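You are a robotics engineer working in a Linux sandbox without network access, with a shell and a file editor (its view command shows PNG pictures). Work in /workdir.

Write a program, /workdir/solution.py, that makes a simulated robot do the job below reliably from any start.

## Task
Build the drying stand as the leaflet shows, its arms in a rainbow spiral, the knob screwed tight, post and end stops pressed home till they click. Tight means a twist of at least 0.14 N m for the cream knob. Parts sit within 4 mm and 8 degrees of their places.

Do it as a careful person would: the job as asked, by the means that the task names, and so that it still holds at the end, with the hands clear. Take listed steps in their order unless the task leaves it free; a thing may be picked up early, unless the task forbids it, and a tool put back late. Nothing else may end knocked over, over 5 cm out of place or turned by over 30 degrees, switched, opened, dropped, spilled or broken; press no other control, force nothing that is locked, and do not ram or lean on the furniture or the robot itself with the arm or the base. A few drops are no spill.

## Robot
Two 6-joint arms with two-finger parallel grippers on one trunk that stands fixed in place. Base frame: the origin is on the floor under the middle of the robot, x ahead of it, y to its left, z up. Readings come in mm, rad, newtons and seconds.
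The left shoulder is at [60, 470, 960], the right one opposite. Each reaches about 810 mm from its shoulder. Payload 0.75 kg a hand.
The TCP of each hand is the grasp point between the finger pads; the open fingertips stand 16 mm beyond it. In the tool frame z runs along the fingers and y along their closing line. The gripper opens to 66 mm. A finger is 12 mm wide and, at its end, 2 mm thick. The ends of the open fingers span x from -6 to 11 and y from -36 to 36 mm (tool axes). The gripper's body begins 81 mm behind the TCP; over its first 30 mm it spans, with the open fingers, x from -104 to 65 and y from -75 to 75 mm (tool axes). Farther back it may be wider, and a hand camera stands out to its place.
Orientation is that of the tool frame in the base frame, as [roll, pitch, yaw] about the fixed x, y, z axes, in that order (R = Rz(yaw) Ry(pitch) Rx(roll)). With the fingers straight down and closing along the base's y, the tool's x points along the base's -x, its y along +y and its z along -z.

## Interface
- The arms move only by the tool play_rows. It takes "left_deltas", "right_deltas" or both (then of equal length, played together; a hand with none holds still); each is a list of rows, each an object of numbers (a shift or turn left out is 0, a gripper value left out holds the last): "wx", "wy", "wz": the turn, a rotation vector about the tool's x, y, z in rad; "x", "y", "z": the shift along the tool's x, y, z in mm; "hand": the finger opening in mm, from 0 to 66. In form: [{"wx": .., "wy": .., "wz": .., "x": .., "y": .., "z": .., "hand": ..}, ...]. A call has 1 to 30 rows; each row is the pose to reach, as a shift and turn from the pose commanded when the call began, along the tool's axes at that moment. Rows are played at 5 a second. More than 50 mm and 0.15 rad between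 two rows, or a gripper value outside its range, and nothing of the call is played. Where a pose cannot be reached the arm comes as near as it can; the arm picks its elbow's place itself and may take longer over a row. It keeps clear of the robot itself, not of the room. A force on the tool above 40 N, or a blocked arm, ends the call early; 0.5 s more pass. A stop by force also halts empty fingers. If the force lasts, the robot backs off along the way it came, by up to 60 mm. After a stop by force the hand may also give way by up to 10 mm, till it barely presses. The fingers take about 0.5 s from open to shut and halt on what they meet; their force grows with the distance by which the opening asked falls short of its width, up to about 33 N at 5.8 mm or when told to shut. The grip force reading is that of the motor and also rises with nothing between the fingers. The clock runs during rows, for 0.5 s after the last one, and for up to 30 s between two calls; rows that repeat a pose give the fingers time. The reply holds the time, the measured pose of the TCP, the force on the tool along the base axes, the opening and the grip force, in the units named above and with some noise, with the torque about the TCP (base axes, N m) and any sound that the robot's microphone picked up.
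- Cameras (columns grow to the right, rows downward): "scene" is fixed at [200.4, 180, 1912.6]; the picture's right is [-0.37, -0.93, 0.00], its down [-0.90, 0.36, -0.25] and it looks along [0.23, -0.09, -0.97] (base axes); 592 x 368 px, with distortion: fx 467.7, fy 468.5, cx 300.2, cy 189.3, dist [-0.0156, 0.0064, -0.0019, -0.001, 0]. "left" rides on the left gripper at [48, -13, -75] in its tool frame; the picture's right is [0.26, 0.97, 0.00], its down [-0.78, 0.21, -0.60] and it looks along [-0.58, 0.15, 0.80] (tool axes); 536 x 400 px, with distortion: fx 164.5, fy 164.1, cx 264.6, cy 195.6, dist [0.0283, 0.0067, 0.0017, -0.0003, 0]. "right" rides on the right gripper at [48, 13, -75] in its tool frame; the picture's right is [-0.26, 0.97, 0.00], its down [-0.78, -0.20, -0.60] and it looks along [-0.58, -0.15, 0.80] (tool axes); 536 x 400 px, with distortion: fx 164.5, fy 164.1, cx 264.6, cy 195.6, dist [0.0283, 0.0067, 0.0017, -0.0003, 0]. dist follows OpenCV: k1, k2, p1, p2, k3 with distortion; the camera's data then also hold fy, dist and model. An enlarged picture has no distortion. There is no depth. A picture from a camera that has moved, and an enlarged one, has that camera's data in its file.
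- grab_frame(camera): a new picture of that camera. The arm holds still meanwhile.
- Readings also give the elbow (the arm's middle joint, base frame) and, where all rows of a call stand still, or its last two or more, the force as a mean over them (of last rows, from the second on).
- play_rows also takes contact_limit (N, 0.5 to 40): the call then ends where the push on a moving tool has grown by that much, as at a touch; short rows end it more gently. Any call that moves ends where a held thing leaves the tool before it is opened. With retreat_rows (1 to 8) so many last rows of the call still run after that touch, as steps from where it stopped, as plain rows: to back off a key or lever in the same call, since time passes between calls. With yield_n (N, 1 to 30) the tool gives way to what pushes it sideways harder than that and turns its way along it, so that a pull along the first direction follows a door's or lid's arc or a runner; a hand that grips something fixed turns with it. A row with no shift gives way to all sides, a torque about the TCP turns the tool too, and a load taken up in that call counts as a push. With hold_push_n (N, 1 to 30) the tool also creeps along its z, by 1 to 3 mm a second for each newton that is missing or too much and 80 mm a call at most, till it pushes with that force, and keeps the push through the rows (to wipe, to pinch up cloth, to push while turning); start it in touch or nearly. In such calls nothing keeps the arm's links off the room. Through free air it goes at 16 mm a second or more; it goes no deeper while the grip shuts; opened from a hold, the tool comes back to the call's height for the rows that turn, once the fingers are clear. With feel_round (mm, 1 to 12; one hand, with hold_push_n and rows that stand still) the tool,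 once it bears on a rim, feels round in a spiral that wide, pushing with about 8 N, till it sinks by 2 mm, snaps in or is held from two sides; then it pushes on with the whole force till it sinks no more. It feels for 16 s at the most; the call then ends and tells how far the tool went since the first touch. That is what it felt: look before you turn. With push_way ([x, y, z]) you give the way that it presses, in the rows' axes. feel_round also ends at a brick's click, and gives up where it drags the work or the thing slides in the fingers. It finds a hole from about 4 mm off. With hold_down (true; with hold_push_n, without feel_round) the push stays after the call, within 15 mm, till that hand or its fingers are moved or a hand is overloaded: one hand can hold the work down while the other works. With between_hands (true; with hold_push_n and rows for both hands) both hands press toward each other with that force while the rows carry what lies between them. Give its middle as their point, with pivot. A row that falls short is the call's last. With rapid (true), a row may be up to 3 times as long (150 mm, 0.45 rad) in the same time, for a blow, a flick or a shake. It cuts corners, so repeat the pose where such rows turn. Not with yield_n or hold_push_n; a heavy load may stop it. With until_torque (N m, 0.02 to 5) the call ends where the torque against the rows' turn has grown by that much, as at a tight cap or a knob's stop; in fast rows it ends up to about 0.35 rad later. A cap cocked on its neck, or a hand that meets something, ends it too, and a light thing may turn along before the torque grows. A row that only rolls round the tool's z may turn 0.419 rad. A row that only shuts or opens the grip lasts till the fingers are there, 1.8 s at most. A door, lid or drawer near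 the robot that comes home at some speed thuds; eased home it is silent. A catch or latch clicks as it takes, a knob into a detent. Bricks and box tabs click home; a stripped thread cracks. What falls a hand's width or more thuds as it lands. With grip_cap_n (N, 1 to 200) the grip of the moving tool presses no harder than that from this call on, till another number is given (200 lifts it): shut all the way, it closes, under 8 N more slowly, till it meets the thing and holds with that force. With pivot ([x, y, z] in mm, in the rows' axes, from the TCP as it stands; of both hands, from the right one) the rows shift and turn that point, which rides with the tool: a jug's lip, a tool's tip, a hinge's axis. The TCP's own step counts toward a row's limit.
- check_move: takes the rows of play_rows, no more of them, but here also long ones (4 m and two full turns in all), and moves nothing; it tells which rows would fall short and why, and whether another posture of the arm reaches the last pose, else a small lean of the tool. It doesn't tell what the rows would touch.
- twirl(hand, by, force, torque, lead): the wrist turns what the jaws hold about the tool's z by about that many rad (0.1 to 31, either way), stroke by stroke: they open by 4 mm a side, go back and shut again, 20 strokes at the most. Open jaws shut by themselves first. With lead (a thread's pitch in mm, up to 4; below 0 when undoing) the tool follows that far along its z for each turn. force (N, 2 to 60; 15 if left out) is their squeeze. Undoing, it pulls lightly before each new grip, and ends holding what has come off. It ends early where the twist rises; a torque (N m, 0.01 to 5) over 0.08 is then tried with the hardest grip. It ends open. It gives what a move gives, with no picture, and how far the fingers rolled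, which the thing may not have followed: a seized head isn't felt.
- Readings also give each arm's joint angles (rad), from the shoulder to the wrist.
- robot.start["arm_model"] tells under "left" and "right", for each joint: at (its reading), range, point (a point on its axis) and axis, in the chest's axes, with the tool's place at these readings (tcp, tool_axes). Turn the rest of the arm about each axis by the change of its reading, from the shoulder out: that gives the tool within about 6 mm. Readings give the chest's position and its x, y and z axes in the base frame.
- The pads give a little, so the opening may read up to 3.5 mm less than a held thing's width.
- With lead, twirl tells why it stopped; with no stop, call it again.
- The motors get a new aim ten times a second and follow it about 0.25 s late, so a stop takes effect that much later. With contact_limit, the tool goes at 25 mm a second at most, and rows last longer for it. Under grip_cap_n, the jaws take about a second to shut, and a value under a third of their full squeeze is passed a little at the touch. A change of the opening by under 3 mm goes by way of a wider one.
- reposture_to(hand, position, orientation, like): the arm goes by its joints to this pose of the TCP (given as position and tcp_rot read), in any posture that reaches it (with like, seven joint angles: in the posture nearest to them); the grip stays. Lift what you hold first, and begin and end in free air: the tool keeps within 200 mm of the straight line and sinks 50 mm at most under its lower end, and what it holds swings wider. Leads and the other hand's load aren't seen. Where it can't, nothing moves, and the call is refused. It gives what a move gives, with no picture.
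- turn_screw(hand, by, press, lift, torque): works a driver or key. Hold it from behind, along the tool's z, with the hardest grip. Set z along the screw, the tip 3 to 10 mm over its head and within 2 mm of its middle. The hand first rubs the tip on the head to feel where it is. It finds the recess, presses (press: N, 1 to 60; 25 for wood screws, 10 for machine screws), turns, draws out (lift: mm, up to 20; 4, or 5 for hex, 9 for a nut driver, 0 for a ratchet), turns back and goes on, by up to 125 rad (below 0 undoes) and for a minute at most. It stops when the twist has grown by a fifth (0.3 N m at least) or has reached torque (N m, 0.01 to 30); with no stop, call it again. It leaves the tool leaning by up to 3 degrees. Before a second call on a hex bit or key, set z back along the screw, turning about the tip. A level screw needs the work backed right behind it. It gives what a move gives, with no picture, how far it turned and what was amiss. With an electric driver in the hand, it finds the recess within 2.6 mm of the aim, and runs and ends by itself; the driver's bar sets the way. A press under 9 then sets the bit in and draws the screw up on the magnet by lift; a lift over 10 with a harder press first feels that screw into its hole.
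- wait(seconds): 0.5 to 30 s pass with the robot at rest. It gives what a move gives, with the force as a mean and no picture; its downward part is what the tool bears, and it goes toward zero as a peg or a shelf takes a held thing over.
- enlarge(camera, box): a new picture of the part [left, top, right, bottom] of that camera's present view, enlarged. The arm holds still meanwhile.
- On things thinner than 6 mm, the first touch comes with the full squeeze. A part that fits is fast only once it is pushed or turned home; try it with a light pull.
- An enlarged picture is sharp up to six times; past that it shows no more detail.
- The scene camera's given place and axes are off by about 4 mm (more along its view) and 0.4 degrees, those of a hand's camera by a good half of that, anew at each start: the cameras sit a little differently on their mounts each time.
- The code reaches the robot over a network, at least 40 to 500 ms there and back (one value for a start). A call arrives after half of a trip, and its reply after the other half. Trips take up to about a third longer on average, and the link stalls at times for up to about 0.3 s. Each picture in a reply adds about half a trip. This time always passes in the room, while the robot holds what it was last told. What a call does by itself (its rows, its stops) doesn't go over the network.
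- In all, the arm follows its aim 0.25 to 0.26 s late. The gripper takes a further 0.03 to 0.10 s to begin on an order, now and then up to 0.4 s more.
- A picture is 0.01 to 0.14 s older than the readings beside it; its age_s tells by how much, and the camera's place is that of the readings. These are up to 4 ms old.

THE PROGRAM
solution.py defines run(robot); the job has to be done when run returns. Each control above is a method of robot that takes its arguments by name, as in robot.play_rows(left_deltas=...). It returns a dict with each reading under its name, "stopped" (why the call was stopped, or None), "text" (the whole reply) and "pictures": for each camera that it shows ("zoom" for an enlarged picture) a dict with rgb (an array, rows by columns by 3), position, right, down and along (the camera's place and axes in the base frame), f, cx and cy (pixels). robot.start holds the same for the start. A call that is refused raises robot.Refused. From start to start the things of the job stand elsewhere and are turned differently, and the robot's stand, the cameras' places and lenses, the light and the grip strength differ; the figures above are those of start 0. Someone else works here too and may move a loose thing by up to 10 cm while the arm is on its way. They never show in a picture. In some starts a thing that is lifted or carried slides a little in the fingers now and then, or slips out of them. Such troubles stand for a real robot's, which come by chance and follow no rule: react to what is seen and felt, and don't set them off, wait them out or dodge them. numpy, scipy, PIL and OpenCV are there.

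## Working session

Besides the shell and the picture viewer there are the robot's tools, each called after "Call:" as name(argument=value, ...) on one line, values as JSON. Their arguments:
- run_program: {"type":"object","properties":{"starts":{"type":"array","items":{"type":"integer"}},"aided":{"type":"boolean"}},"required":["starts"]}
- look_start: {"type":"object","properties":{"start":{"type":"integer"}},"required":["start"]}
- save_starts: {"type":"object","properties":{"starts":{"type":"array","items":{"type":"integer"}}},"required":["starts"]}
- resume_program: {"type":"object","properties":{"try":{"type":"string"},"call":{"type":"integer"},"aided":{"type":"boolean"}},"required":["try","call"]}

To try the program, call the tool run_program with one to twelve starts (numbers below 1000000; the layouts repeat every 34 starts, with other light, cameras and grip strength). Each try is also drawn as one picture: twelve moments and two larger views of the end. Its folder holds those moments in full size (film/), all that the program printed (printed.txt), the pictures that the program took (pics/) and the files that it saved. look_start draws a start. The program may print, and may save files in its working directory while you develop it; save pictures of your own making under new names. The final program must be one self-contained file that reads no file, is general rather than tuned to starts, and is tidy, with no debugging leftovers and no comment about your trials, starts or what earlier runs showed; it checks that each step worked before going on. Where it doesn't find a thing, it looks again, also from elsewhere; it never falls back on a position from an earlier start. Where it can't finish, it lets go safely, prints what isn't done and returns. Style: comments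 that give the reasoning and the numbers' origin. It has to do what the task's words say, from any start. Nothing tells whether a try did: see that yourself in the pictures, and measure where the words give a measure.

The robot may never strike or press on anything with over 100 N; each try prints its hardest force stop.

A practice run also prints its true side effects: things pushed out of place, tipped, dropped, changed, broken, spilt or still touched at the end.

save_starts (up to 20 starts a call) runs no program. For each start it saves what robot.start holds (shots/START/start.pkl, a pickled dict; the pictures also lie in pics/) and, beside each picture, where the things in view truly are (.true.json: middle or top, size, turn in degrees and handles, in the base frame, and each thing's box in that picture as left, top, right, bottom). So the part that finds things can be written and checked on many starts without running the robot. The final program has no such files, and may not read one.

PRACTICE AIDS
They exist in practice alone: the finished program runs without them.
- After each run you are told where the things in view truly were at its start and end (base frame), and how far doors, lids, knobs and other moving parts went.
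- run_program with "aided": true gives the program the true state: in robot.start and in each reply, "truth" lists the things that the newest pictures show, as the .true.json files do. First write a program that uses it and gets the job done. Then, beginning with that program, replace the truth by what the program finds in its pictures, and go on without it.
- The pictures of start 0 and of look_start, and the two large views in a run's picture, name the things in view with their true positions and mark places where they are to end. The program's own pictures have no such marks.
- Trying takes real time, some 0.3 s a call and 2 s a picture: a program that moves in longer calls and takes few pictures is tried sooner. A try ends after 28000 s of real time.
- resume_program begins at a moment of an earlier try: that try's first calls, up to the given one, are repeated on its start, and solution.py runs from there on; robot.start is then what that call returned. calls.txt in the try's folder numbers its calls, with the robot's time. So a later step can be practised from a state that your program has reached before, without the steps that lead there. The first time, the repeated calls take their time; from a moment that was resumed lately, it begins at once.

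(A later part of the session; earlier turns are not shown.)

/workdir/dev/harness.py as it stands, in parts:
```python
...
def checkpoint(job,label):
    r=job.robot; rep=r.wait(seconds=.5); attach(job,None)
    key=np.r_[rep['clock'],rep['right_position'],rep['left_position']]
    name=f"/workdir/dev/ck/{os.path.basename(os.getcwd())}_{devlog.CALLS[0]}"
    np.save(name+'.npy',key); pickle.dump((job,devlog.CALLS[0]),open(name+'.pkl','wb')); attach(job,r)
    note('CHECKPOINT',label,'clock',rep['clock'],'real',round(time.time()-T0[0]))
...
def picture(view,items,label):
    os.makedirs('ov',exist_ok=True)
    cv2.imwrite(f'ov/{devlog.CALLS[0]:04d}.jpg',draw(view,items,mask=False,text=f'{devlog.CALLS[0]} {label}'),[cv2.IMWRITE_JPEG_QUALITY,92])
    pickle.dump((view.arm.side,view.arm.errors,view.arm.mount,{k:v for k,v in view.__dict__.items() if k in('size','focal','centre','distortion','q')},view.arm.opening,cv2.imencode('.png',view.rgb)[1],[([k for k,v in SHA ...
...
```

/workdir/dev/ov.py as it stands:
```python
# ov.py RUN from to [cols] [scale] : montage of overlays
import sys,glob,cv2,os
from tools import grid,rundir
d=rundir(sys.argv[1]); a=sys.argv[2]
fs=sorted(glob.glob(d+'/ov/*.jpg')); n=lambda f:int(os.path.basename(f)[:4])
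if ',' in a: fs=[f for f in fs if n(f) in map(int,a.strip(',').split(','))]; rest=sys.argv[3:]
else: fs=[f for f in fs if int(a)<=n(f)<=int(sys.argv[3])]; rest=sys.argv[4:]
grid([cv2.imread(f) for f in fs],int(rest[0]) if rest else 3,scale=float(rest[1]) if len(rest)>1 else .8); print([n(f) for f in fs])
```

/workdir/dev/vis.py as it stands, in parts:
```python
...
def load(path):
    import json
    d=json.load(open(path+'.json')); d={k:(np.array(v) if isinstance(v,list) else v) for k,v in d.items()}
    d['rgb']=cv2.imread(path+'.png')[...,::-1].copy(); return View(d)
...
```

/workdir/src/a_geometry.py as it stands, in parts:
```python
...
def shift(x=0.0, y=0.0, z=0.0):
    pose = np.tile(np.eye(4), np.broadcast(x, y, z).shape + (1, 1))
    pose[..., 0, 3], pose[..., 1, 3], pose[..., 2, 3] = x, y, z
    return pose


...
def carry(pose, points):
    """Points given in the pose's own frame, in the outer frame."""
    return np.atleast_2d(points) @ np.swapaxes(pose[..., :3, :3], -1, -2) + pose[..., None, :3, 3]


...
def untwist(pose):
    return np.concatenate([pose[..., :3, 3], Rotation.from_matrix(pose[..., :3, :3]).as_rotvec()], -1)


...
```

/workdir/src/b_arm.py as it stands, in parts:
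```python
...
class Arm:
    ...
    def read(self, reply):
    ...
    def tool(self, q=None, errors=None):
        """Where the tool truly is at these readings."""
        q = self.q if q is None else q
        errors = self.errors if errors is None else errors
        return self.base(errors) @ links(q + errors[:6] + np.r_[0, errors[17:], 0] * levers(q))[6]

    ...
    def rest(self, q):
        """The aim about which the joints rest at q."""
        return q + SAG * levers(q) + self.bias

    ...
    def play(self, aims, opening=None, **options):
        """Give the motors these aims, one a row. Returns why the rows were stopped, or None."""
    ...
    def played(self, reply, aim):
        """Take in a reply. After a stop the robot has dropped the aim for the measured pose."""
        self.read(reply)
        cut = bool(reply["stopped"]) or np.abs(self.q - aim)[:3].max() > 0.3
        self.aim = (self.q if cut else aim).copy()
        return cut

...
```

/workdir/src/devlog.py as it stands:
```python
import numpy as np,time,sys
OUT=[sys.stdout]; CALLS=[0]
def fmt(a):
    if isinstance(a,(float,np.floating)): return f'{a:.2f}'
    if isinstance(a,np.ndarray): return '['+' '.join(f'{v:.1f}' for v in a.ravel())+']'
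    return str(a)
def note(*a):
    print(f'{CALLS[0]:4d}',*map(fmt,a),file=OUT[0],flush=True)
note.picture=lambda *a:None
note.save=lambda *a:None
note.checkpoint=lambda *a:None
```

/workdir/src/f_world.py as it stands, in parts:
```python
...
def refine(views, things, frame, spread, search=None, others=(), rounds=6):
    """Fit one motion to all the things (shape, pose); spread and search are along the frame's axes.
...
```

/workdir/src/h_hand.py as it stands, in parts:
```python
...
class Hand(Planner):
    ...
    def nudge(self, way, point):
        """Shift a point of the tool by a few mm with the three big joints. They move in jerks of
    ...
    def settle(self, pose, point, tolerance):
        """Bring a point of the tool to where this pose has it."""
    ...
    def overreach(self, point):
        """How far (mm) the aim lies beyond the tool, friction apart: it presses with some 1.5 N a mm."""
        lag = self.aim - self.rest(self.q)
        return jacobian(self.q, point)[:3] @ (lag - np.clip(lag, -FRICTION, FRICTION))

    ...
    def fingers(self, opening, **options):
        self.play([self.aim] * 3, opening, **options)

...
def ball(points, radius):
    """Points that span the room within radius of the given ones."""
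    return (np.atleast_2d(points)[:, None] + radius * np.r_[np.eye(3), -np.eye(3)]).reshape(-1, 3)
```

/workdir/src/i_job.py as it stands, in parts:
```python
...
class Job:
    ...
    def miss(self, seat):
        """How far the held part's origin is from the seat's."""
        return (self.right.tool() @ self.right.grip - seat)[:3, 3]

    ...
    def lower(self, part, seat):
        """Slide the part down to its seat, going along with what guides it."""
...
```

Call:
resume_program(try="026_start0", call=541)

```text
start 0: the program ran to its end; ended at 920 s after 73 calls; force stops 0; side effects: stand knob is still touched; picture: runs/029_start0/film.png
truly, at the start (base frame, mm): cream stand foot middle [545.0, 40.0, 756.0], turned -90.0 degrees; white drip dish middle [549.0, 419.0, 745.0], turned 91.0 degrees; white sleeve middle [566.0, 222.0, 766.0], turned -96.0 degrees; red stand arm middle [445.0, -230.0, 747.0], turned -90.0 degrees; orange stand arm middle [371.0, 400.0, 747.0], turned 90.0 degrees; yellow stand arm middle [510.0, -230.0, 747.0], turned -90.0 degrees; green stand arm middle [458.0, 178.0, 747.0], turned -179.0 degrees; blue stand arm middle [374.0, -164.0, 747.0], turned -86.0 degrees; purple stand arm middle [445.0, 310.0, 747.0], turned 90.0 degrees; steel collar middle [581.0, -85.0, 740.0], turned -52.0 degrees; steel post middle [380.0, 33.0, 755.0], turned 176.0 degrees; white end stop middle [585.0, -160.0, 746.0], turned -90.0 degrees; white end stop middle [585.0, -210.0, 746.0], turned -90.0 degrees; white end stop middle [585.0, -260.0, 746.0], turned -90.0 degrees; white end stop middle [645.0, -160.0, 746.0], turned -90.0 degrees; white end stop middle [645.0, -210.0, 746.0], turned -90.0 degrees
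truly, at the end (base frame, mm): cream stand foot middle [469.0, -508.0, 750.0], turned -80.0 degrees; white drip dish middle [470.0, -508.0, 779.0], turned 15.0 degrees; white sleeve middle [470.0, -507.0, 803.0], turned 70.0 degrees; red stand arm middle [460.0, -454.0, 844.0], turned 100.0 degrees; orange stand arm middle [418.0, -489.0, 861.0], turned 160.0 degrees; yellow stand arm middle [427.0, -543.0, 879.0], turned -140.0 degrees; green stand arm middle [479.0, -562.0, 897.0], turned -80.0 degrees; blue stand arm middle [521.0, -527.0, 914.0], turned -20.0 degrees; purple stand arm middle [512.0, -473.0, 931.0], turned 40.0 degrees; steel collar middle [470.0, -508.0, 947.0], turned -109.0 degrees; white end stop middle [585.0, -160.0, 746.0], turned -90.0 degrees; white end stop middle [585.0, -210.0, 746.0], turned -90.0 degrees; white end stop middle [585.0, -260.0, 746.0], turned -90.0 degrees; white end stop middle [645.0, -160.0, 746.0], turned -90.0 degrees; white end stop middle [645.0, -210.0, 746.0], turned -90.0 degrees; white end stop middle [603.0, -297.0, 746.0], turned 123.0 degrees
```

```bash
cd /workdir/dev; export PYTHONPATH=$PYTHONPATH:/workdir/src; ls ../runs | tail -3; ./lg 029 569 700 'grep -v move'; ls ../runs/029_start0/ov | grep jpg | tr '\n' ' '
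```

```text
027_start0
028_start0
029_start0
 569   look_at knob 0.90 0.90 [2.1 0.1 -1.3] [0.1 -0.1 -0.4]
 570    move right 5 [-0.9 -7.4 6.2 0.9 -2.0 -6.0] bias [0.8 9.2 -5.8 -3.2 -0.7 6.4] [-7.8 -1.5 2.5]
 571   look_at knob 0.76 0.79 [0.0 -0.2 -0.1] [-0.1 0.1 4.1]
 572    move right 5 [-3.7 1.1 -4.4 4.5 3.9 -11.7] bias [0.8 6.3 -3.3 -3.2 -1.5 6.4] [-8.9 -2.0 3.2]
 572    settle [0.8 -1.3 0.6]
 573    settle [-0.5 -1.5 0.2]
 574    settle [-1.1 1.1 0.3]
 575    settle [-0.8 1.2 0.8]
 576   look_at knob 0.70 0.68 [-0.4 0.0 0.7] [0.1 -0.1 0.8]
 577   closed 30.20
 578    move right 6 [-0.3 -15.5 5.0 0.6 -1.6 -1.3] bias [0.8 6.3 -3.3 -3.2 -1.5 6.4] [9.0 1.4 -3.0]
 579   hold knob 0.84 [-0.7 0.2 0.1 0.3 -0.3 -0.0] 30.20
 580    move right 12 [-5.7 -7.0 14.7 4.4 -11.5 -8.0] bias [0.8 0.1 -1.3 -3.2 -2.2 6.4] [5.4 3.9 -2.6]
 581   hold knob 0.83 [0.0 0.0 -0.1 -0.0 0.0 0.1] 30.20
 582    move right 4 [-0.4 8.3 -4.9 -3.9 0.3 0.0] bias [-1.5 -2.7 4.6 -1.4 -6.8 3.2] [1.1 1.2 2.2]
 583    move right 4 [-0.3 4.1 -7.0 3.1 6.1 -2.7] bias [-1.5 0.6 2.6 -3.0 -6.6 3.2] [-3.9 -2.2 1.9]
 585    move right 6 [-2.5 -6.3 -2.2 7.1 3.0 -9.6] bias [-1.5 0.6 2.6 -3.0 -6.6 3.2] [4.3 3.7 -3.0]
 586   look_at knob 0.87 0.87 [-0.9 -0.7 -1.8] [-0.2 -0.2 1.3]
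 586 fetch knob 0.45 None
 587    move right 4 [4.1 9.1 -8.3 1.8 3.9 -5.5] bias [-1.5 -1.9 1.8 -3.0 -5.4 3.2] [-5.2 -4.2 1.0]
 588   look_at knob 0.85 0.85 [-0.1 0.3 -0.5] [0.1 0.1 -3.1]
 589    move right 5 [3.1 6.3 -9.3 -1.8 -0.7 7.7] bias [0.2 1.7 -1.5 -2.3 -3.9 1.0] [-3.3 -3.3 0.8]
 590   look_at knob 0.82 0.84 [-0.0 -0.1 0.3] [-0.1 -0.1 4.7]
 591    move right 5 [0.8 3.8 -3.5 6.1 7.0 -11.0] bias [0.2 4.2 -1.5 -2.3 -4.2 4.1] [-4.3 -4.0 1.5]
 591    settle [-1.7 0.6 -1.1]
 592    settle [0.8 1.4 1.2]
 593    settle [0.7 0.1 1.0]
 594   look_at knob 0.78 0.76 [-0.3 -0.2 0.7] [0.2 0.0 -11.3]
 595   closed 29.20
 596    move right 6 [-0.3 -12.6 0.8 1.6 5.7 -2.8] bias [0.2 4.2 -1.5 -2.3 -4.2 4.1] [5.5 5.5 -2.5]
 597   hold knob 0.89 [-2.1 0.4 0.0 -0.3 0.0 -0.0] 29.20
 598 CHECKPOINT knob held clock 900.80 real 70
 598   lookout [12.0 0.0 26.0]
 598   lookout [-0.0 -40.0 12.0]
 599    move right 22 [-2.4 4.0 -1.2 3.5 3.1 -6.7] bias [0.2 -0.8 -1.2 -2.3 -1.9 4.1] [0.2 0.1 1.6]
 600   hold knob 0.85 [-0.0 -0.0 0.1 0.0 -0.0 -0.1] 29.20
 601   base 0.52 0.52 [-0.7 -0.1 -1.0] [-0.1 0.1 -0.0]
 602    move right 6 [1.1 -1.7 8.8 1.5 -8.3 -0.3] bias [-0.8 0.8 -1.7 -0.9 -0.7 1.4] [-0.3 -0.1 1.0]
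 603   hold knob 0.89 [-0.0 -0.0 -0.0 0.0 0.0 -0.1] 29.20
 604   base 0.59 0.66 [-1.0 -0.2 -0.2] [-0.1 0.1 -0.0]
 605    move right 6 [-2.1 -0.4 -6.3 1.2 5.8 1.0] bias [-0.3 0.8 1.8 -0.9 -4.0 1.3] [6.9 -0.6 -0.1]
 605    settle [0.4 -0.7 0.5]
 606    settle [0.1 -0.4 -0.3]
 607 CHECKPOINT knob aimed clock 913.50 real 85
 607 down [-0.1 0.4 2.3] [-0.1 -0.9 0.0] [-2.2 0.0 -1.8]
 608 down [0.4 0.6 2.2] [0.0 -0.2 -1.1] [-2.6 0.6 0.1]
 609 down [0.3 0.4 0.1] [-0.0 -0.4 -0.8] [-1.0 -0.5 0.5]
 610 down [0.5 0.3 -2.4] [-0.4 -0.5 -0.8] [-2.0 0.1 1.8]
 611 down [0.6 0.2 -2.5] [-0.4 -0.8 -2.3] [1.7 2.1 5.0]
 614 CHECKPOINT knob on clock 919.60 real 97
 614 END real 97 clock 919.60
0544.jpg 0545.jpg 0547.jpg 0548.jpg 0567.jpg 0569.jpg 0571.jpg 0576.jpg 0579.jpg 0581.jpg 0586.jpg 0588.jpg 0590.jpg 0594.jpg 0597.jpg 0600.jpg 0601.jpg 0603.jpg 0604.jpg 0613.jpg 
```

```bash
cd /workdir/dev; export PYTHONPATH=$PYTHONPATH:/workdir/src; python3 ov.py 029 597,601,604,613, 2
```

```text
[597, 601, 604, 613]
```

View /tmp/a.png

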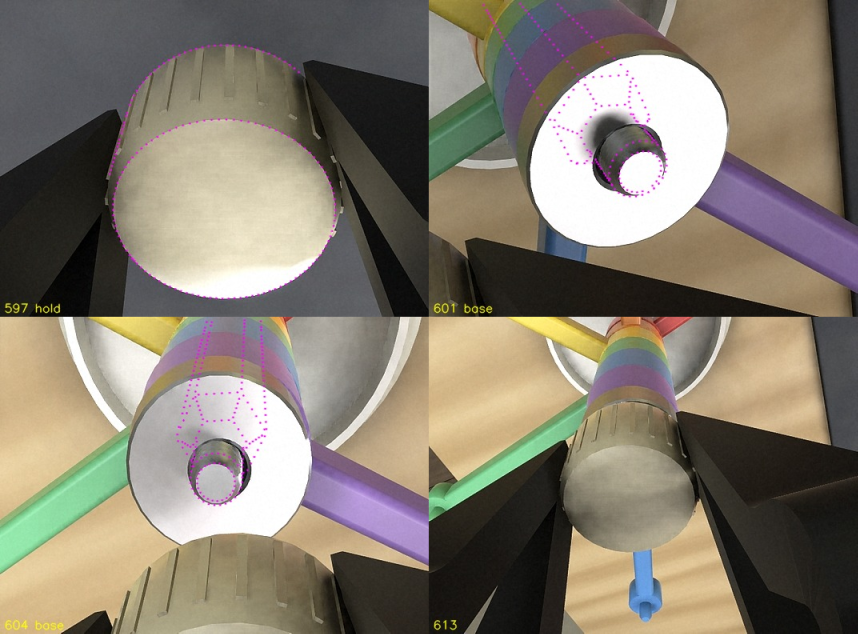

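```bash
cd /workdir/dev; cat > script.py <<'E'
from harness import *
def script(job):
    P=job.parts; R=job.right; seat,entry=job.temp; part=P['knob']
    job.robot.full=True
    note('grip',untwist(R.grip),'tool',untwist(R.tool()),R.q)
    for k in range(3):
        rep=job.robot.twirl(hand='right',by=31,force=15,torque=0.25,lead=1.25)
        R.read(rep); R.aim=R.rest(R.q)
        note('tool',untwist(R.tool()),R.q,job.miss(seat))
        v=R.picture(ball(carry(seat,[0,0,14]),30))
        m,a,b=refine([v],[(part.shape,seat@shift(z=3))],seat,[2,2,5,.02,.02,.01],[1,1,4,.01,.01,0])
        note('fit',a,untwist(inv(seat)@m@seat@shift(z=3))); note.picture(v,[(part.shape,m@seat@shift(z=3))],'knob')
        note.checkpoint(job,'twirled')
        if 'torque' in rep['text'].lower() and 'reach' in rep['text'].lower(): break
E
```

```text
(no output)
```

Call:
resume_program(try="029_start0", call=614)

```text
start 0: the program ran to its end; ended at 1133 s after 9 calls; force stops 0; side effects: none; picture: runs/030_start0/film.png
truly, at the start (base frame, mm): cream stand foot middle [545.0, 40.0, 756.0], turned -90.0 degrees; white drip dish middle [549.0, 419.0, 745.0], turned 91.0 degrees; white sleeve middle [566.0, 222.0, 766.0], turned -96.0 degrees; red stand arm middle [445.0, -230.0, 747.0], turned -90.0 degrees; orange stand arm middle [371.0, 400.0, 747.0], turned 90.0 degrees; yellow stand arm middle [510.0, -230.0, 747.0], turned -90.0 degrees; green stand arm middle [458.0, 178.0, 747.0], turned -179.0 degrees; blue stand arm middle [374.0, -164.0, 747.0], turned -86.0 degrees; purple stand arm middle [445.0, 310.0, 747.0], turned 90.0 degrees; steel collar middle [581.0, -85.0, 740.0], turned -52.0 degrees; steel post middle [380.0, 33.0, 755.0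], turned 176.0 degrees; white end stop middle [585.0, -160.0, 746.0], turned -90.0 degrees; white end stop middle [585.0, -210.0, 746.0], turned -90.0 degrees; white end stop middle [585.0, -260.0, 746.0], turned -90.0 degrees; white end stop middle [645.0, -160.0, 746.0], turned -90.0 degrees; white end stop middle [645.0, -210.0, 746.0], turned -90.0 degrees
truly, at the end (base frame, mm): cream stand foot middle [469.0, -508.0, 750.0], turned -80.0 degrees; white drip dish middle [470.0, -508.0, 779.0], turned 15.0 degrees; white sleeve middle [470.0, -507.0, 803.0], turned 70.0 degrees; red stand arm middle [460.0, -454.0, 844.0], turned 100.0 degrees; orange stand arm middle [418.0, -489.0, 862.0], turned 160.0 degrees; yellow stand arm middle [428.0, -543.0, 879.0], turned -140.0 degrees; green stand arm middle [479.0, -562.0, 897.0], turned -80.0 degrees; blue stand arm middle [521.0, -527.0, 914.0], turned -20.0 degrees; purple stand arm middle [512.0, -473.0, 931.0], turned 40.0 degrees; steel collar middle [470.0, -508.0, 947.0], turned -109.0 degrees; white end stop middle [585.0, -160.0, 746.0], turned -90.0 degrees; white end stop middle [585.0, -210.0, 746.0], turned -90.0 degrees; white end stop middle [585.0, -260.0, 746.0], turned -90.0 degrees; white end stop middle [645.0, -160.0, 746.0], turned -90.0 degrees; white end stop middle [645.0, -210.0, 746.0], turned -90.0 degrees; white end stop middle [603.0, -297.0, 746.0], turned 123.0 degrees
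```

```bash
cd /workdir/dev; export PYTHONPATH=$PYTHONPATH:/workdir/src; grep -v -E '^(left_|chest|right_elbow|right_joint|clock)' ../runs/030_start0/log.txt | cut -c1-420; python3 ov.py 030 600 700 3
```

```text
 614 RESUMED /workdir/dev/ck/029_start0_614.npy 0.40
 614 grip [-1.8 0.5 17.6 0.7 -3.1 0.0] tool [466.7 -509.9 974.5 -0.2 -3.1 0.0] [-0.1 0.2 1.6 0.0 1.4 0.1]
 615 TEXT clock: 992.6
right_position: [473.0, -505.7, 977.6]
right_tcp_rot: [-3.079, 0.003, 0.34]
right_force: [1.4, 0.1, 1.3]
right_mean force: [0.9, -0.1, 1.57]
right_moment: [-0.04, 0.04, 0.06]
right_opening: 65.9
right_gripper_force: 0.0
fingers rolled: 9.582
strokes: 5
 615 tool [471.4 -508.6 976.3 -3.1 -0.6 0.0] [-0.1 0.2 1.5 0.1 1.4 2.7] [1.7 0.4 8.9]
 616 TEXT 4.76 times; it has an f, cx and cy of its own
 616 fit 0.84 [-0.5 -0.7 5.3 0.0 -0.0 -0.0]
 617 TEXT clock: 993.8
right_position: [472.9, -505.7, 977.5]
right_tcp_rot: [-3.077, 0.005, 0.34]
right_force: [1.7, 0.1, 0.6]
right_mean force: [1.12, -0.35, 1.46]
right_moment: [-0.04, 0.04, 0.06]
right_opening: 65.9
right_gripper_force: 0.1
 617 CHECKPOINT twirled clock 993.80 real 95
 618 TEXT clock: 1060.1
right_position: [470.9, -506.7, 978.0]
right_tcp_rot: [-3.054, 0.054, -0.052]
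right_force: [-0.6, 0.4, 0.8]
right_mean force: [-0.94, 0.4, 0.38]
right_moment: [-0.05, -0.09, 0.07]
right_opening: 65.9
right_gripper_force: 0.1
fingers rolled: 3.176
strokes: 4
 618 tool [469.1 -509.6 976.4 -3.1 -0.0 0.1] [-0.1 0.2 1.5 0.1 1.4 3.1] [-1.5 0.6 9.1]
 619 TEXT 4.76 times; it has an f, cx and cy of its own
 619 fit 0.87 [-0.6 -0.5 4.7 0.0 -0.0 0.0]
 620 TEXT clock: 1061.3
right_position: [470.9, -506.7, 977.9]
right_tcp_rot: [-3.054, 0.054, -0.052]
right_force: [-1.2, 0.7, 1.2]
right_mean force: [-1.02, 0.29, 0.53]
right_moment: [-0.08, -0.06, 0.04]
right_opening: 65.9
right_gripper_force: 0.0
 620 CHECKPOINT twirled clock 1061.30 real 171
 621 TEXT clock: 1131.3
right_position: [472.4, -507.8, 968.3]
right_tcp_rot: [-3.044, 0.064, -0.068]
right_force: [0.6, 1.0, 0.9]
right_mean force: [1.31, 0.44, 1.46]
right_moment: [-0.02, -0.04, -0.03]
right_opening: 65.9
right_gripper_force: 0.1
fingers rolled: 1.676
strokes: 4
 621 tool [470.6 -510.7 966.6 -3.1 0.0 0.1] [-0.1 0.3 1.5 0.1 1.4 3.1] [-0.2 -0.2 -0.7]
 622 TEXT 4.35 times; it has an f, cx and cy of its own
 622 fit 0.84 [-0.6 -0.6 4.5 -0.0 -0.0 0.0]
 623 TEXT clock: 1132.6
right_position: [472.2, -507.8, 968.1]
right_tcp_rot: [-3.044, 0.066, -0.068]
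right_force: [1.3, 0.5, 0.4]
right_mean force: [1.17, 0.27, 1.21]
right_moment: [-0.04, -0.07, 0.01]
right_opening: 65.9
right_gripper_force: 0.1
 623 CHECKPOINT twirled clock 1132.60 real 246
 623 END real 246 clock 1132.60
[616, 619, 622]
```

View /tmp/a.png

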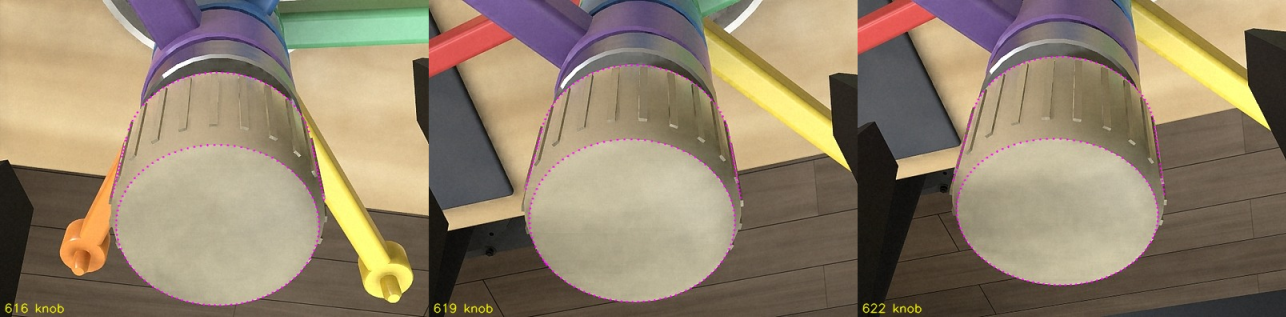

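```bash
cd /workdir/dev; sed -n 3,30p ../runs/030_start0/log.txt | cut -c1-300; cat ../runs/030_start0/calls.txt | tail -12; cat ../runs/030_start0/printed.txt; python3 - <<'E'
import pickle
s=pickle.load(open('/workdir/shots/0/start.pkl','rb'))
for j in s['arm_model']['right']['joints'] if 'joints' in s['arm_model']['right'] else [s['arm_model']['right']]: print(j)
E
```

```text
 615 TEXT clock: 992.6
left_position: [326.8, 564.4, 1055.5]
left_tcp_rot: [3.1, 0.005, -2.798]
left_force: [-0.3, 0.1, -0.1]
left_mean force: [0.21, 0.0, -0.02]
left_moment: [0.0, 0.0, 0.03]
left_opening: 0.0
left_gripper_force: 25.7
left_joint angles: [-0.309, -0.253, 0.0, 1.859, -0.042, 1.534, 0.035]
left_elbow: [42.9, 465.0, 1264.9]
right_position: [473.0, -505.7, 977.6]
right_tcp_rot: [-3.079, 0.003, 0.34]
right_force: [1.4, 0.1, 1.3]
right_mean force: [0.9, -0.1, 1.57]
right_moment: [-0.04, 0.04, 0.06]
right_opening: 65.9
right_gripper_force: 0.0
right_joint angles: [-0.113, 0.232, 0.0, 1.545, 0.056, 1.396, 2.676]
right_elbow: [185.9, -484.0, 1237.9]
chest position: [0.1, -0.0, 959.8]
chest axes: [[1.0, 0.0, 0.0], [0.0, 1.0, 0.0], [0.0, 0.0, 1.0]]
fingers rolled: 9.582
strokes: 5
 615 tool [471.4 -508.6 976.3 -3.1 -0.6 0.0] [-0.1 0.2 1.5 0.1 1.4 2.7] [1.7 0.4 8.9]
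 616 TEXT 4.76 times; it has an f, cx and cy of its own
 616 fit 0.84 [-0.5 -0.7 5.3 0.0 -0.0 -0.0]
 617 TEXT clock: 993.8
left_position: [326.8, 564.4, 1055.5]
612 918.4 s play_rows
613 918.5 s enlarge
614 919.6 s wait
615 992.6 s twirl
616 992.7 s enlarge
617 993.8 s wait
618 1060.1 s twirl
619 1060.2 s enlarge
620 1061.3 s wait
621 1131.3 s twirl
622 1131.4 s enlarge
623 1132.6 s wait
{'at': [-0.6627, 0.05236, 0.0, 1.75336, -0.00279, 1.36363, -0.65973], 'range': [[-3.05433, 3.05433], [-1.81514, 1.22173], [0.0, 0.0], [0.03491, 3.10669], [-3.05433, 3.05433], [-1.8326, 2.19911], [-3.05433, 3.05433]], 'point': [[60.0, -470.0, -48.1], [60.0, -470.0, 0.0], [60.0, -470.0, 0.0], [119.3, -516.2, 296.5], [272.6, -635.9, 249.9], [349.2, -695.8, 226.7], [346.8, -694.2, 121.9]], 'axis': [[0.0, 0.0, 1.0], [0.6153, 0.7883, 0.0], [0.0, 0.0, 0.0], [0.6153, 0.7883, 0.0], [0.7667, -0.5984, -0.2327], [0.6148, 0.7887, -0.0027], [-0.0235, 0.015, -0.9996]], 'slides': [False, False, False, False, False, False, False], 'tcp': [344.6, -692.8, 27.0], 'tool_axes': [[-0.9997, 0.0031, 0.0228], [0.0034, 0.9999, 0.0149], [-0.0227, 0.015, -0.9996]]}
```

```bash
cd /workdir/dev; cat > script.py <<'E'
from harness import *
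def roll(R,angle,step=.4,**o):
    n=int(np.ceil(abs(angle)/step)); rows=[{'wz':angle*(k+1)/n} for k in range(n)]+[{'wz':angle}]
    rep=R.robot.play_rows(right_deltas=rows,**o); R.played(rep,R.aim+[0,0,0,0,0,angle])
def st(R,l): note(l,'q6',R.q[5],'lag',(R.aim-R.q)*1000,'M %.2f'%R.moment[2],'F',R.force,'open',R.opening)
def script(job):
    P=job.parts; R=job.right; seat,entry=job.temp; part=P['knob']
    roll(R,2.7-R.q[5],.2); st(R,'first')
    part.pose=seat@shift(z=6.5)
    for k in range(9):
        R.fingers(48); R.load=None
        roll(R,-2.7-R.q[5]); st(R,'back')
        v=R.picture(ball(carry(seat,[0,0,14]),26))
        m,a,b=refine([v],[(part.shape,part.pose)],part.pose,[2,2,2,.01,.01,.01],[1,1,1,.003,.003,0]); part.pose=m@part.pose
        note('fit',a,untwist(inv(seat)@part.pose)[:3]); note.picture(v,[(part.shape,part.pose)],'knob')
        goal=shift(*(carry(part.pose,[0,0,13])[0]-carry(R.tool(),[0,0,5])[0]))@R.tool()
        R.settle(goal,np.array([0,0,5.]),.7)
        if k==4: note.checkpoint(job,'stroke 4')
        R.play([R.aim]*6,0,grip_cap_n=10); st(R,'shut')
        for j in range(3): roll(R,1.8); st(R,'  turn')
    R.fingers(48); note.checkpoint(job,'screwed')
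E
```

```text
(no output)
```

Call:
resume_program(try="029_start0", call=614)

```text
start 0: the program ran to its end; ended at 1078 s after 95 calls; force stops 0; side effects: stand knob is still touched; stand orange does not stay where it was left; picture: runs/031_start0/film.png
truly, at the start (base frame, mm): cream stand foot middle [545.0, 40.0, 756.0], turned -90.0 degrees; white drip dish middle [549.0, 419.0, 745.0], turned 91.0 degrees; white sleeve middle [566.0, 222.0, 766.0], turned -96.0 degrees; red stand arm middle [445.0, -230.0, 747.0], turned -90.0 degrees; orange stand arm middle [371.0, 400.0, 747.0], turned 90.0 degrees; yellow stand arm middle [510.0, -230.0, 747.0], turned -90.0 degrees; green stand arm middle [458.0, 178.0, 747.0], turned -179.0 degrees; blue stand arm middle [374.0, -164.0, 747.0], turned -86.0 degrees; purple stand arm middle [445.0, 310.0, 747.0], turned 90.0 degrees; steel collar middle [581.0, -85.0, 740.0], turned -52.0 degrees; steel post middle [380.0, 33.0, 755.0], turned 176.0 degrees; white end stop middle [585.0, -160.0, 746.0], turned -90.0 degrees; white end stop middle [585.0, -210.0, 746.0], turned -90.0 degrees; white end stop middle [585.0, -260.0, 746.0], turned -90.0 degrees; white end stop middle [645.0, -160.0, 746.0], turned -90.0 degrees; white end stop middle [645.0, -210.0, 746.0], turned -90.0 degrees
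truly, at the end (base frame, mm): cream stand foot middle [464.0, -511.0, 761.0], turned -100.0 degrees; white drip dish middle [469.0, -511.0, 790.0], turned -5.0 degrees; white sleeve middle [474.0, -509.0, 813.0], turned 50.0 degrees; red stand arm middle [492.0, -456.0, 851.0], turned 78.0 degrees; orange stand arm middle [444.0, -473.0, 878.0], turned 137.0 degrees; yellow stand arm middle [435.0, -527.0, 898.0], turned -162.0 degrees; green stand arm middle [480.0, -564.0, 909.0], turned -101.0 degrees; blue stand arm middle [535.0, -545.0, 917.0], turned -41.0 degrees; purple stand arm middle [548.0, -491.0, 932.0], turned 20.0 degrees; steel collar middle [498.0, -509.0, 954.0], turned -132.0 degrees; white end stop middle [585.0, -160.0, 746.0], turned -90.0 degrees; white end stop middle [585.0, -210.0, 746.0], turned -90.0 degrees; white end stop middle [585.0, -260.0, 746.0], turned -90.0 degrees; white end stop middle [645.0, -160.0, 746.0], turned -90.0 degrees; white end stop middle [645.0, -210.0, 746.0], turned -90.0 degrees; white end stop middle [603.0, -297.0, 746.0], turned 123.0 degrees
```

```bash
cd /workdir/dev; export PYTHONPATH=$PYTHONPATH:/workdir/src; W=170 ./lg 031 600 800 'grep -v settle'; python3 ov.py 031 600 800 3 0.6
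```

```text
 614 RESUMED /workdir/dev/ck/029_start0_614.npy 0.40
 615 first q6 2.69 lag [-5.5 -0.7 2.4 -5.3 10.1 10.9] M 0.12 F [5.5 0.2 5.2] open 28.80
 617 back q6 -2.69 lag [-2.3 -8.9 -10.6 1.6 -0.1 -6.1] M -0.06 F [-1.6 1.5 -1.4] open 47.90
 618 fit 0.72 [-0.7 -0.2 6.7]
 618    settle [3.4 1.2 7.6]
 619    settle [2.0 0.7 5.8]
 620    settle [-1.0 1.1 0.0]
 621    settle [-2.0 0.7 -2.8]
 622    settle [-0.2 0.3 -1.5]
 623    settle [-0.1 0.3 -0.4]
 624 shut q6 -2.70 lag [3.1 -8.0 -3.1 -0.1 -5.7 1.0] M 0.05 F [-2.0 0.2 0.8] open 30.60
 625   turn q6 -0.91 lag [2.9 -8.1 -4.3 -1.8 4.2 10.6] M 0.09 F [2.2 -0.4 0.3] open 30.60
 626   turn q6 0.89 lag [5.4 -9.0 -3.2 2.8 2.8 8.0] M 0.08 F [2.8 -1.9 0.1] open 30.60
 627   turn q6 2.70 lag [5.3 -9.8 -4.3 0.8 -2.2 3.6] M 0.08 F [0.1 -1.8 1.2] open 30.20
 629 back q6 -2.69 lag [4.3 -10.6 -5.0 1.4 -6.0 -11.0] M -0.06 F [-0.8 -0.8 -1.5] open 48.20
 630 fit 0.73 [-0.9 -0.5 5.7]
 630    settle [0.3 -0.2 1.1]
 631 shut q6 -2.70 lag [2.8 -10.3 -4.1 -0.6 -7.7 -0.2] M -0.02 F [-2.9 -0.0 -0.1] open 31.00
 632   turn q6 -0.90 lag [1.2 -10.9 -5.1 -1.1 7.5 6.0] M 0.09 F [4.3 -0.8 0.3] open 31.00
 633   turn q6 0.89 lag [6.6 -12.1 -3.9 6.0 2.6 10.8] M 0.08 F [1.2 -1.0 0.3] open 31.00
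 634   turn q6 2.69 lag [8.5 -13.1 -4.5 1.2 -6.5 9.6] M 0.10 F [-0.7 -1.8 2.8] open 31.00
 636 back q6 -2.68 lag [4.5 -12.8 -9.8 0.9 -4.2 -7.8] M -0.06 F [-3.7 0.2 -0.8] open 47.90
 637 fit 0.78 [-1.0 -1.9 4.5]
 637    settle [0.4 -1.3 2.3]
 638    settle [-0.2 -1.1 2.2]
 639    settle [0.1 1.2 1.7]
 640    settle [-0.2 0.5 0.3]
 641 shut q6 -2.70 lag [2.8 -30.2 -7.9 -1.6 -3.2 5.7] M -0.01 F [1.6 -0.2 -1.2] open 31.30
 642   turn q6 -0.90 lag [1.5 -29.5 -9.5 -1.4 2.9 9.8] M 0.09 F [6.8 0.5 0.1] open 31.30
 643   turn q6 0.90 lag [2.7 -28.1 -11.1 0.3 4.0 10.5] M 0.08 F [5.5 -1.1 0.4] open 31.30
 644   turn q6 2.70 lag [3.0 -28.2 -12.1 -1.4 2.1 11.6] M 0.09 F [5.6 -1.3 -0.2] open 31.30
 646 back q6 -2.69 lag [3.4 -24.9 -9.4 0.1 -3.0 -2.1] M -0.06 F [3.5 -0.8 -0.2] open 48.20
 647 fit 0.85 [-1.0 -1.8 3.5]
 647    settle [-0.6 0.2 -3.3]
 648    settle [0.1 0.1 -2.0]
 649    settle [1.3 -0.1 1.5]
 650    settle [0.5 -0.2 0.7]
 651 shut q6 -2.69 lag [-0.5 -9.1 -14.2 -1.6 -4.1 0.5] M 0.08 F [-2.7 0.8 -0.4] open 31.70
 652   turn q6 -0.91 lag [-1.0 -13.1 -8.5 -3.3 -1.8 13.7] M 0.10 F [-3.1 0.9 1.0] open 31.30
 653   turn q6 0.89 lag [1.8 -13.7 -7.9 1.6 -1.5 14.3] M 0.09 F [-0.2 -0.9 -0.1] open 31.70
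 654   turn q6 2.70 lag [2.1 -14.7 -7.6 0.0 -10.2 7.8] M 0.10 F [-0.8 0.0 2.2] open 31.30
 656 back q6 -2.70 lag [1.4 -14.6 -7.9 1.6 -3.1 -0.5] M -0.06 F [0.8 -0.1 -0.3] open 48.20
 657 fit 0.77 [-0.8 -1.5 2.4]
 657    settle [-1.9 0.7 -0.3]
 658    settle [-0.5 0.8 1.1]
 659    settle [-0.0 0.7 1.1]
 660 CHECKPOINT stroke 4 clock 997.20 real 129
 661 shut q6 -2.70 lag [3.7 -24.1 -7.7 -2.0 0.5 1.9] M 0.02 F [4.2 -0.6 -0.1] open 31.30
 662   turn q6 -0.90 lag [0.2 -22.4 -8.5 0.4 8.3 5.2] M 0.09 F [6.3 -1.6 -0.4] open 31.00
 663   turn q6 0.89 lag [1.1 -23.3 -7.1 3.8 5.0 13.4] M 0.06 F [2.3 0.1 -0.2] open 29.50
 664   turn q6 2.70 lag [2.6 -23.5 -6.5 2.5 5.8 7.4] M 0.14 F [5.3 -0.7 0.5] open 29.50
 666 back q6 -2.69 lag [1.8 -22.2 -8.9 2.3 0.3 -5.9] M -0.10 F [3.4 0.1 -0.4] open 47.50
 667 fit 0.78 [-0.9 -2.2 1.4]
 667    settle [0.4 -1.2 -0.5]
 668    settle [1.1 0.0 -0.3]
 669    settle [0.1 0.0 0.3]
 670 shut q6 -2.70 lag [-0.6 -8.7 -11.4 -2.5 -0.6 4.6] M 0.05 F [-3.8 1.3 -0.3] open 29.50
 671   turn q6 -0.91 lag [-1.6 -10.0 -10.5 -1.5 -0.4 13.6] M 0.12 F [-2.9 0.4 0.3] open 29.50
 672   turn q6 0.90 lag [-0.2 -10.4 -11.2 -2.5 2.2 11.3] M 0.07 F [-1.1 -0.3 0.9] open 29.50
 673   turn q6 2.70 lag [-0.8 -9.5 -13.0 -1.8 0.1 9.7] M 0.09 F [-1.6 0.6 -0.2] open 29.50
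 675 back q6 -2.69 lag [1.0 -10.1 -11.4 0.9 -0.5 -5.4] M -0.10 F [-0.1 0.0 0.8] open 48.20
 676 fit 0.83 [-0.9 -2.2 0.2]
 676    settle [-1.4 1.2 -0.8]
 677    settle [0.4 1.0 1.1]
 678    settle [1.2 0.8 0.9]
 679    settle [0.8 0.3 0.6]
 680    settle [-0.4 -0.4 -0.6]
 681 shut q6 -2.69 lag [5.7 -20.3 -12.1 0.6 -3.4 0.8] M -0.08 F [-1.5 -0.1 -0.8] open 30.20
 682   turn q6 -0.90 lag [5.6 -19.2 -13.9 1.2 0.2 6.8] M 0.09 F [-2.2 -1.5 -0.1] open 29.90
 683   turn q6 0.90 lag [5.3 -19.5 -13.5 3.9 0.9 7.0] M 0.06 F [0.2 -1.3 -1.3] open 29.90
 684   turn q6 2.70 lag [5.5 -19.9 -12.7 1.8 -3.0 7.5] M 0.14 F [-3.0 -1.0 -0.1] open 29.50
 686 back q6 -2.69 lag [3.7 -18.8 -11.6 -1.4 -2.1 -5.4] M -0.08 F [1.1 -0.7 -0.6] open 47.50
 687 fit 0.82 [-1.0 -2.0 -0.9]
 687    settle [-2.0 -1.4 -3.3]
 688    settle [-0.3 -0.9 0.0]
 689    settle [-0.1 -0.6 0.2]
 690 shut q6 -2.69 lag [-6.0 -11.2 -8.2 -2.9 -1.4 2.6] M 0.07 F [-2.2 1.2 0.1] open 31.00
 691   turn q6 -0.90 lag [-7.2 -10.8 -8.1 -3.6 7.8 9.1] M 0.11 F [2.8 1.1 -0.3] open 30.60
 692   turn q6 0.89 lag [1.1 -11.9 -7.8 2.3 9.2 15.3] M 0.08 F [3.4 -0.8 1.2] open 30.60
 693   turn q6 2.69 lag [10.8 -12.3 -6.8 4.7 6.8 15.3] M 0.16 F [4.6 -3.2 0.7] open 29.50
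 695 back q6 -2.68 lag [6.0 -12.6 -7.0 2.1 -1.0 -4.5] M -0.04 F [0.7 -1.3 -0.1] open 47.50
 696 fit 0.15 [-0.4 -3.3 0.6]
 696    settle [0.8 3.6 2.8]
 697    settle [1.5 1.4 2.0]
 698    settle [0.3 0.8 0.3]
 699    settle [0.6 1.0 -0.6]
 700    settle [-0.1 0.9 -1.0]
 701    settle [-0.6 1.2 -0.9]
 702    settle [-0.5 1.3 -0.8]
 704 shut q6 -2.69 lag [24.5 -9.8 -6.7 18.6 -4.0 4.3] M 0.03 F [-0.3 -5.0 3.9] open 30.60
 705 REPLY play_rows stopped in row 6 (right hand): the held thing left the tool; the commanded pose is now the measured one []
 705   turn q6 -1.33 lag [0.0 0.0 0.0 0.0 0.0 0.0] M -0.10 F [-3.9 -2.1 1.2] open 21.20
 706 REPLY play_rows stopped in row 3 (right hand): the held thing left the tool; the commanded pose is now the measured one []
 706   turn q6 -0.95 lag [0.0 0.0 0.0 0.0 0.0 0.0] M -0.03 F [-2.8 -0.5 -1.1] open 12.60
 707   turn q6 0.84 lag [1.4 4.7 -0.9 -3.5 -4.8 16.4] M 0.08 F [-4.3 0.5 5.8] open 0.00
 709 CHECKPOINT screwed clock 1078.10 real 425
 709 END real 425 clock 1078.10
[618, 630, 637, 647, 657, 667, 676, 687, 696]
```

View /tmp/a.png

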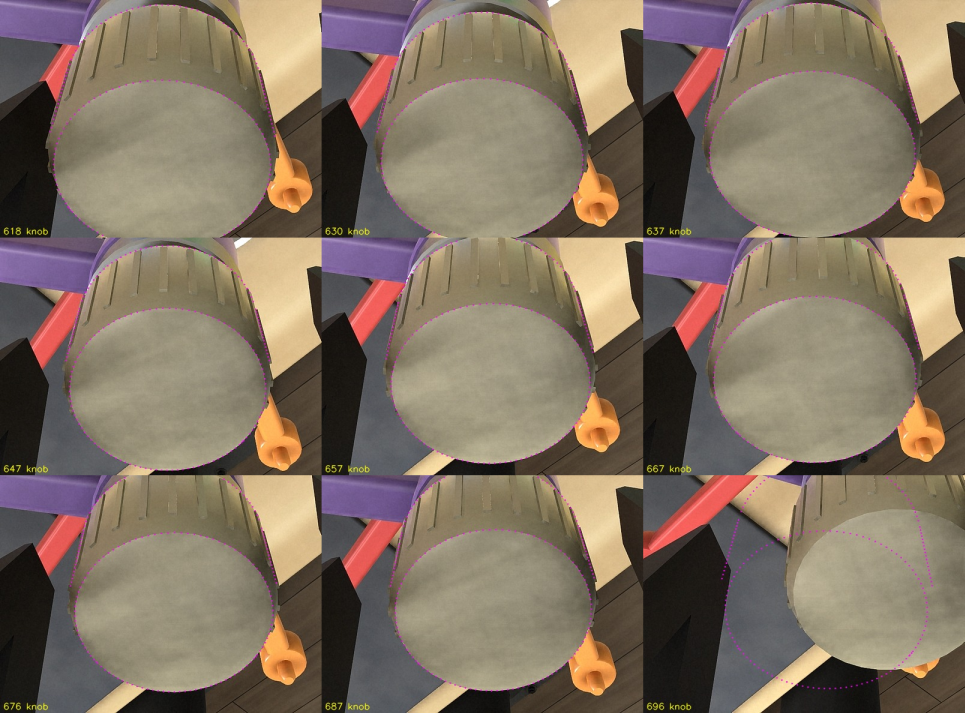

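```bash
cd /workdir/dev; cat > script.py <<'E'
from harness import *
def roll(R,angle,step=.4,hold=1,**o):
    n=int(np.ceil(abs(angle)/step)); rows=[{'wz':angle*(k+1)/n} for k in range(n)]+[{'wz':angle}]*hold
    rep=R.robot.play_rows(right_deltas=rows,**o); R.played(rep,R.aim+[0,0,0,0,0,angle])
def st(R,l): note(l,'q6',R.q[5],'lag',(R.aim-R.rest(R.q))*1000,'M %.2f'%R.moment[2],'F',R.force,'open',R.opening,'tool',R.tool()[:3,3])
def tr(job): note('   truth',[(t['name'][:10],t['centre'],t['yaw'],t['tilt']) for t in job.robot.truth if any(k in t['name'] for k in ('knob','foot','orange'))])
def script(job):
    P=job.parts; R=job.right; seat,entry=job.temp; part=P['knob']
    if not hasattr(job,'near'):
      for k in range(3):
        R.play([R.aim]*6,0,grip_cap_n=10); roll(R,5.4); st(R,'turn')
        R.fingers(48); roll(R,-2.7-R.q[5])
        v=R.picture(ball(carry(seat,[0,0,14]),26))
        m,a,b=refine([v],[(part.shape,part.pose)],part.pose,[2,2,2,.01,.01,.01],[1,1,1,.003,.003,0]); part.pose=m@part.pose
        note('fit',a,untwist(inv(seat)@part.pose)[:3]); note.picture(v,[(part.shape,part.pose)],'knob'); tr(job)
        goal=shift(*(carry(part.pose,[0,0,13])[0]-carry(R.tool(),[0,0,5])[0]))@R.tool()
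        R.settle(goal,np.array([0,0,5.]),.7)
      job.near=1; note.checkpoint(job,'near')
    R.play([R.aim]*4,0,grip_cap_n=200); st(R,'shut')
    for k in range(5):
        R.nudge([0,0,-2.5],TIP); st(R,'push')
        if R.overreach(TIP)[2]<-7: break
    high=0
    for k in range(36):
        roll(R,.15,.075,hold=0); st(R,'  turn')
        if k%3==2 or R.moment[2]>.17: R.picture(); tr(job)
        high+=R.moment[2]>.3
        if high>=3 or R.moment[2]>.6: break
    R.play([R.rest(R.q)]*2); R.fingers(48); R.picture(); tr(job)
E
```

```text
(no output)
```

Call:
resume_program(try="031_start0", call=660, aided=true)

```text
start 0: the program ran to its end; ended at 1051 s after 35 calls; force stops 0; side effects: none; picture: runs/032_start0/film.png
truly, at the start (base frame, mm): cream stand foot middle [545.0, 40.0, 756.0], turned -90.0 degrees; white drip dish middle [549.0, 419.0, 745.0], turned 91.0 degrees; white sleeve middle [566.0, 222.0, 766.0], turned -96.0 degrees; red stand arm middle [445.0, -230.0, 747.0], turned -90.0 degrees; orange stand arm middle [371.0, 400.0, 747.0], turned 90.0 degrees; yellow stand arm middle [510.0, -230.0, 747.0], turned -90.0 degrees; green stand arm middle [458.0, 178.0, 747.0], turned -179.0 degrees; blue stand arm middle [374.0, -164.0, 747.0], turned -86.0 degrees; purple stand arm middle [445.0, 310.0, 747.0], turned 90.0 degrees; steel collar middle [581.0, -85.0, 740.0], turned -52.0 degrees; steel post middle [380.0, 33.0, 755.0], turned 176.0 degrees; white end stop middle [585.0, -160.0, 746.0], turned -90.0 degrees; white end stop middle [585.0, -210.0, 746.0], turned -90.0 degrees; white end stop middle [585.0, -260.0, 746.0], turned -90.0 degrees; white end stop middle [645.0, -160.0, 746.0], turned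 -90.0 degrees; white end stop middle [645.0, -210.0, 746.0], turned -90.0 degrees
truly, at the end (base frame, mm): cream stand foot middle [467.0, -510.0, 750.0], turned -83.0 degrees; white drip dish middle [467.0, -511.0, 779.0], turned 12.0 degrees; white sleeve middle [468.0, -509.0, 803.0], turned 63.0 degrees; red stand arm middle [467.0, -455.0, 844.0], turned 90.0 degrees; orange stand arm middle [420.0, -483.0, 862.0], turned 150.0 degrees; yellow stand arm middle [420.0, -538.0, 879.0], turned -150.0 degrees; green stand arm middle [468.0, -565.0, 897.0], turned -90.0 degrees; blue stand arm middle [515.0, -538.0, 914.0], turned -30.0 degrees; purple stand arm middle [516.0, -483.0, 933.0], turned 29.0 degrees; steel collar middle [467.0, -510.0, 946.0], turned -128.0 degrees; white end stop middle [585.0, -160.0, 746.0], turned -90.0 degrees; white end stop middle [585.0, -210.0, 746.0], turned -90.0 degrees; white end stop middle [585.0, -260.0, 746.0], turned -90.0 degrees; white end stop middle [645.0, -160.0, 746.0], turned -90.0 degrees; white end stop middle [645.0, -210.0, 746.0], turned -90.0 degrees; white end stop middle [603.0, -297.0, 746.0], turned 123.0 degrees
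```

```bash
cd /workdir/dev; export PYTHONPATH=$PYTHONPATH:/workdir/src; W=230 ./lg 032 600 800 'grep -v settle' | grep -v 'settle'
```

```text
 660 RESUMED /workdir/dev/ck/031_start0_660.npy 0.40
 662 turn q6 2.70 lag [2.2 -8.3 2.6 1.6 6.1 7.8] M 0.00 F [3.7 -0.1 0.3] open 29.50 tool [467.0 -510.0 969.9]
 665 fit 0.78 [-0.7 -2.4 1.3]
 665    truth [('cream stan', [468.0, -509.0, 750.0], -82.0, 0), ('orange sta', [417.0, -489.0, 861.0], 158.0, 0)]
 668 turn q6 2.70 lag [-1.5 3.1 -2.3 -2.7 1.2 8.6] M 0.08 F [1.6 0.8 1.0] open 29.20 tool [467.1 -511.3 968.4]
 671 fit 0.81 [-0.8 -2.3 0.3]
 671    truth [('cream stan', [468.0, -509.0, 750.0], -82.0, 0), ('orange sta', [417.0, -489.0, 862.0], 158.0, 0)]
 675 turn q6 2.70 lag [5.7 -7.4 3.1 0.7 2.5 6.7] M 0.07 F [5.1 -1.1 -0.4] open 29.50 tool [465.7 -512.4 967.5]
 678 fit 0.84 [-0.9 -3.5 -0.9]
 678    truth [('cream stan', [467.0, -510.0, 750.0], -83.0, 0), ('orange sta', [417.0, -489.0, 862.0], 157.0, 0)]
 680 CHECKPOINT near clock 1038.90 real 116
 681 shut q6 -2.69 lag [2.4 6.2 -2.9 -0.7 -2.0 0.1] M 0.11 F [-4.4 0.2 -0.1] open 29.90 tool [465.9 -511.5 967.3]
 682 push q6 -2.69 lag [1.9 12.1 -1.7 -0.7 -1.8 0.3] M 0.13 F [-4.7 0.7 1.4] open 29.90 tool [466.0 -511.6 967.2]
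 683 push q6 -2.69 lag [0.6 16.9 -1.1 0.7 -1.5 0.4] M 0.07 F [-4.2 0.5 3.5] open 29.90 tool [466.1 -511.6 967.2]
 684 push q6 -2.69 lag [0.4 21.1 -0.1 0.7 -1.4 0.3] M 0.08 F [-3.7 0.4 6.2] open 29.90 tool [466.3 -511.6 967.1]
 685 push q6 -2.70 lag [0.2 22.7 4.3 0.8 -7.0 2.1] M 0.13 F [-7.7 0.1 7.8] open 29.90 tool [466.4 -511.6 967.0]
 686 push q6 -2.70 lag [0.3 27.1 3.4 0.9 -7.0 4.2] M 0.15 F [-6.1 0.1 10.9] open 29.90 tool [466.5 -511.7 967.0]
 687 REPLY play_rows None ['heard: pop']
 687   turn q6 -2.57 lag [-1.2 24.6 7.0 1.0 -3.6 27.9] M 0.56 F [-5.7 -0.1 9.6] open 29.50 tool [468.2 -511.3 966.9]
 688    truth [('cream stan', [467.0, -510.0, 750.0], -83.0, 0), ('orange sta', [420.0, -484.0, 862.0], 151.0, 0)]
 689   turn q6 -2.42 lag [-0.2 23.3 8.6 4.6 -5.2 26.4] M 0.60 F [-4.9 -0.8 9.2] open 30.60 tool [468.2 -512.4 966.8]
 690    truth [('cream stan', [467.0, -510.0, 750.0], -83.0, 0), ('orange sta', [420.0, -483.0, 861.0], 150.0, 0)]
 691   turn q6 -2.26 lag [5.2 21.8 10.3 6.1 -3.1 20.7] M 0.52 F [-2.0 -2.5 11.1] open 30.20 tool [468.8 -514.9 966.6]
 692    truth [('cream stan', [467.0, -510.0, 750.0], -83.0, 0), ('orange sta', [420.0, -483.0, 861.0], 150.0, 0)]
 695    truth [('cream stan', [467.0, -510.0, 750.0], -83.0, 0), ('orange sta', [420.0, -483.0, 862.0], 150.0, 0)]
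 695 END real 177 clock 1051.20
```

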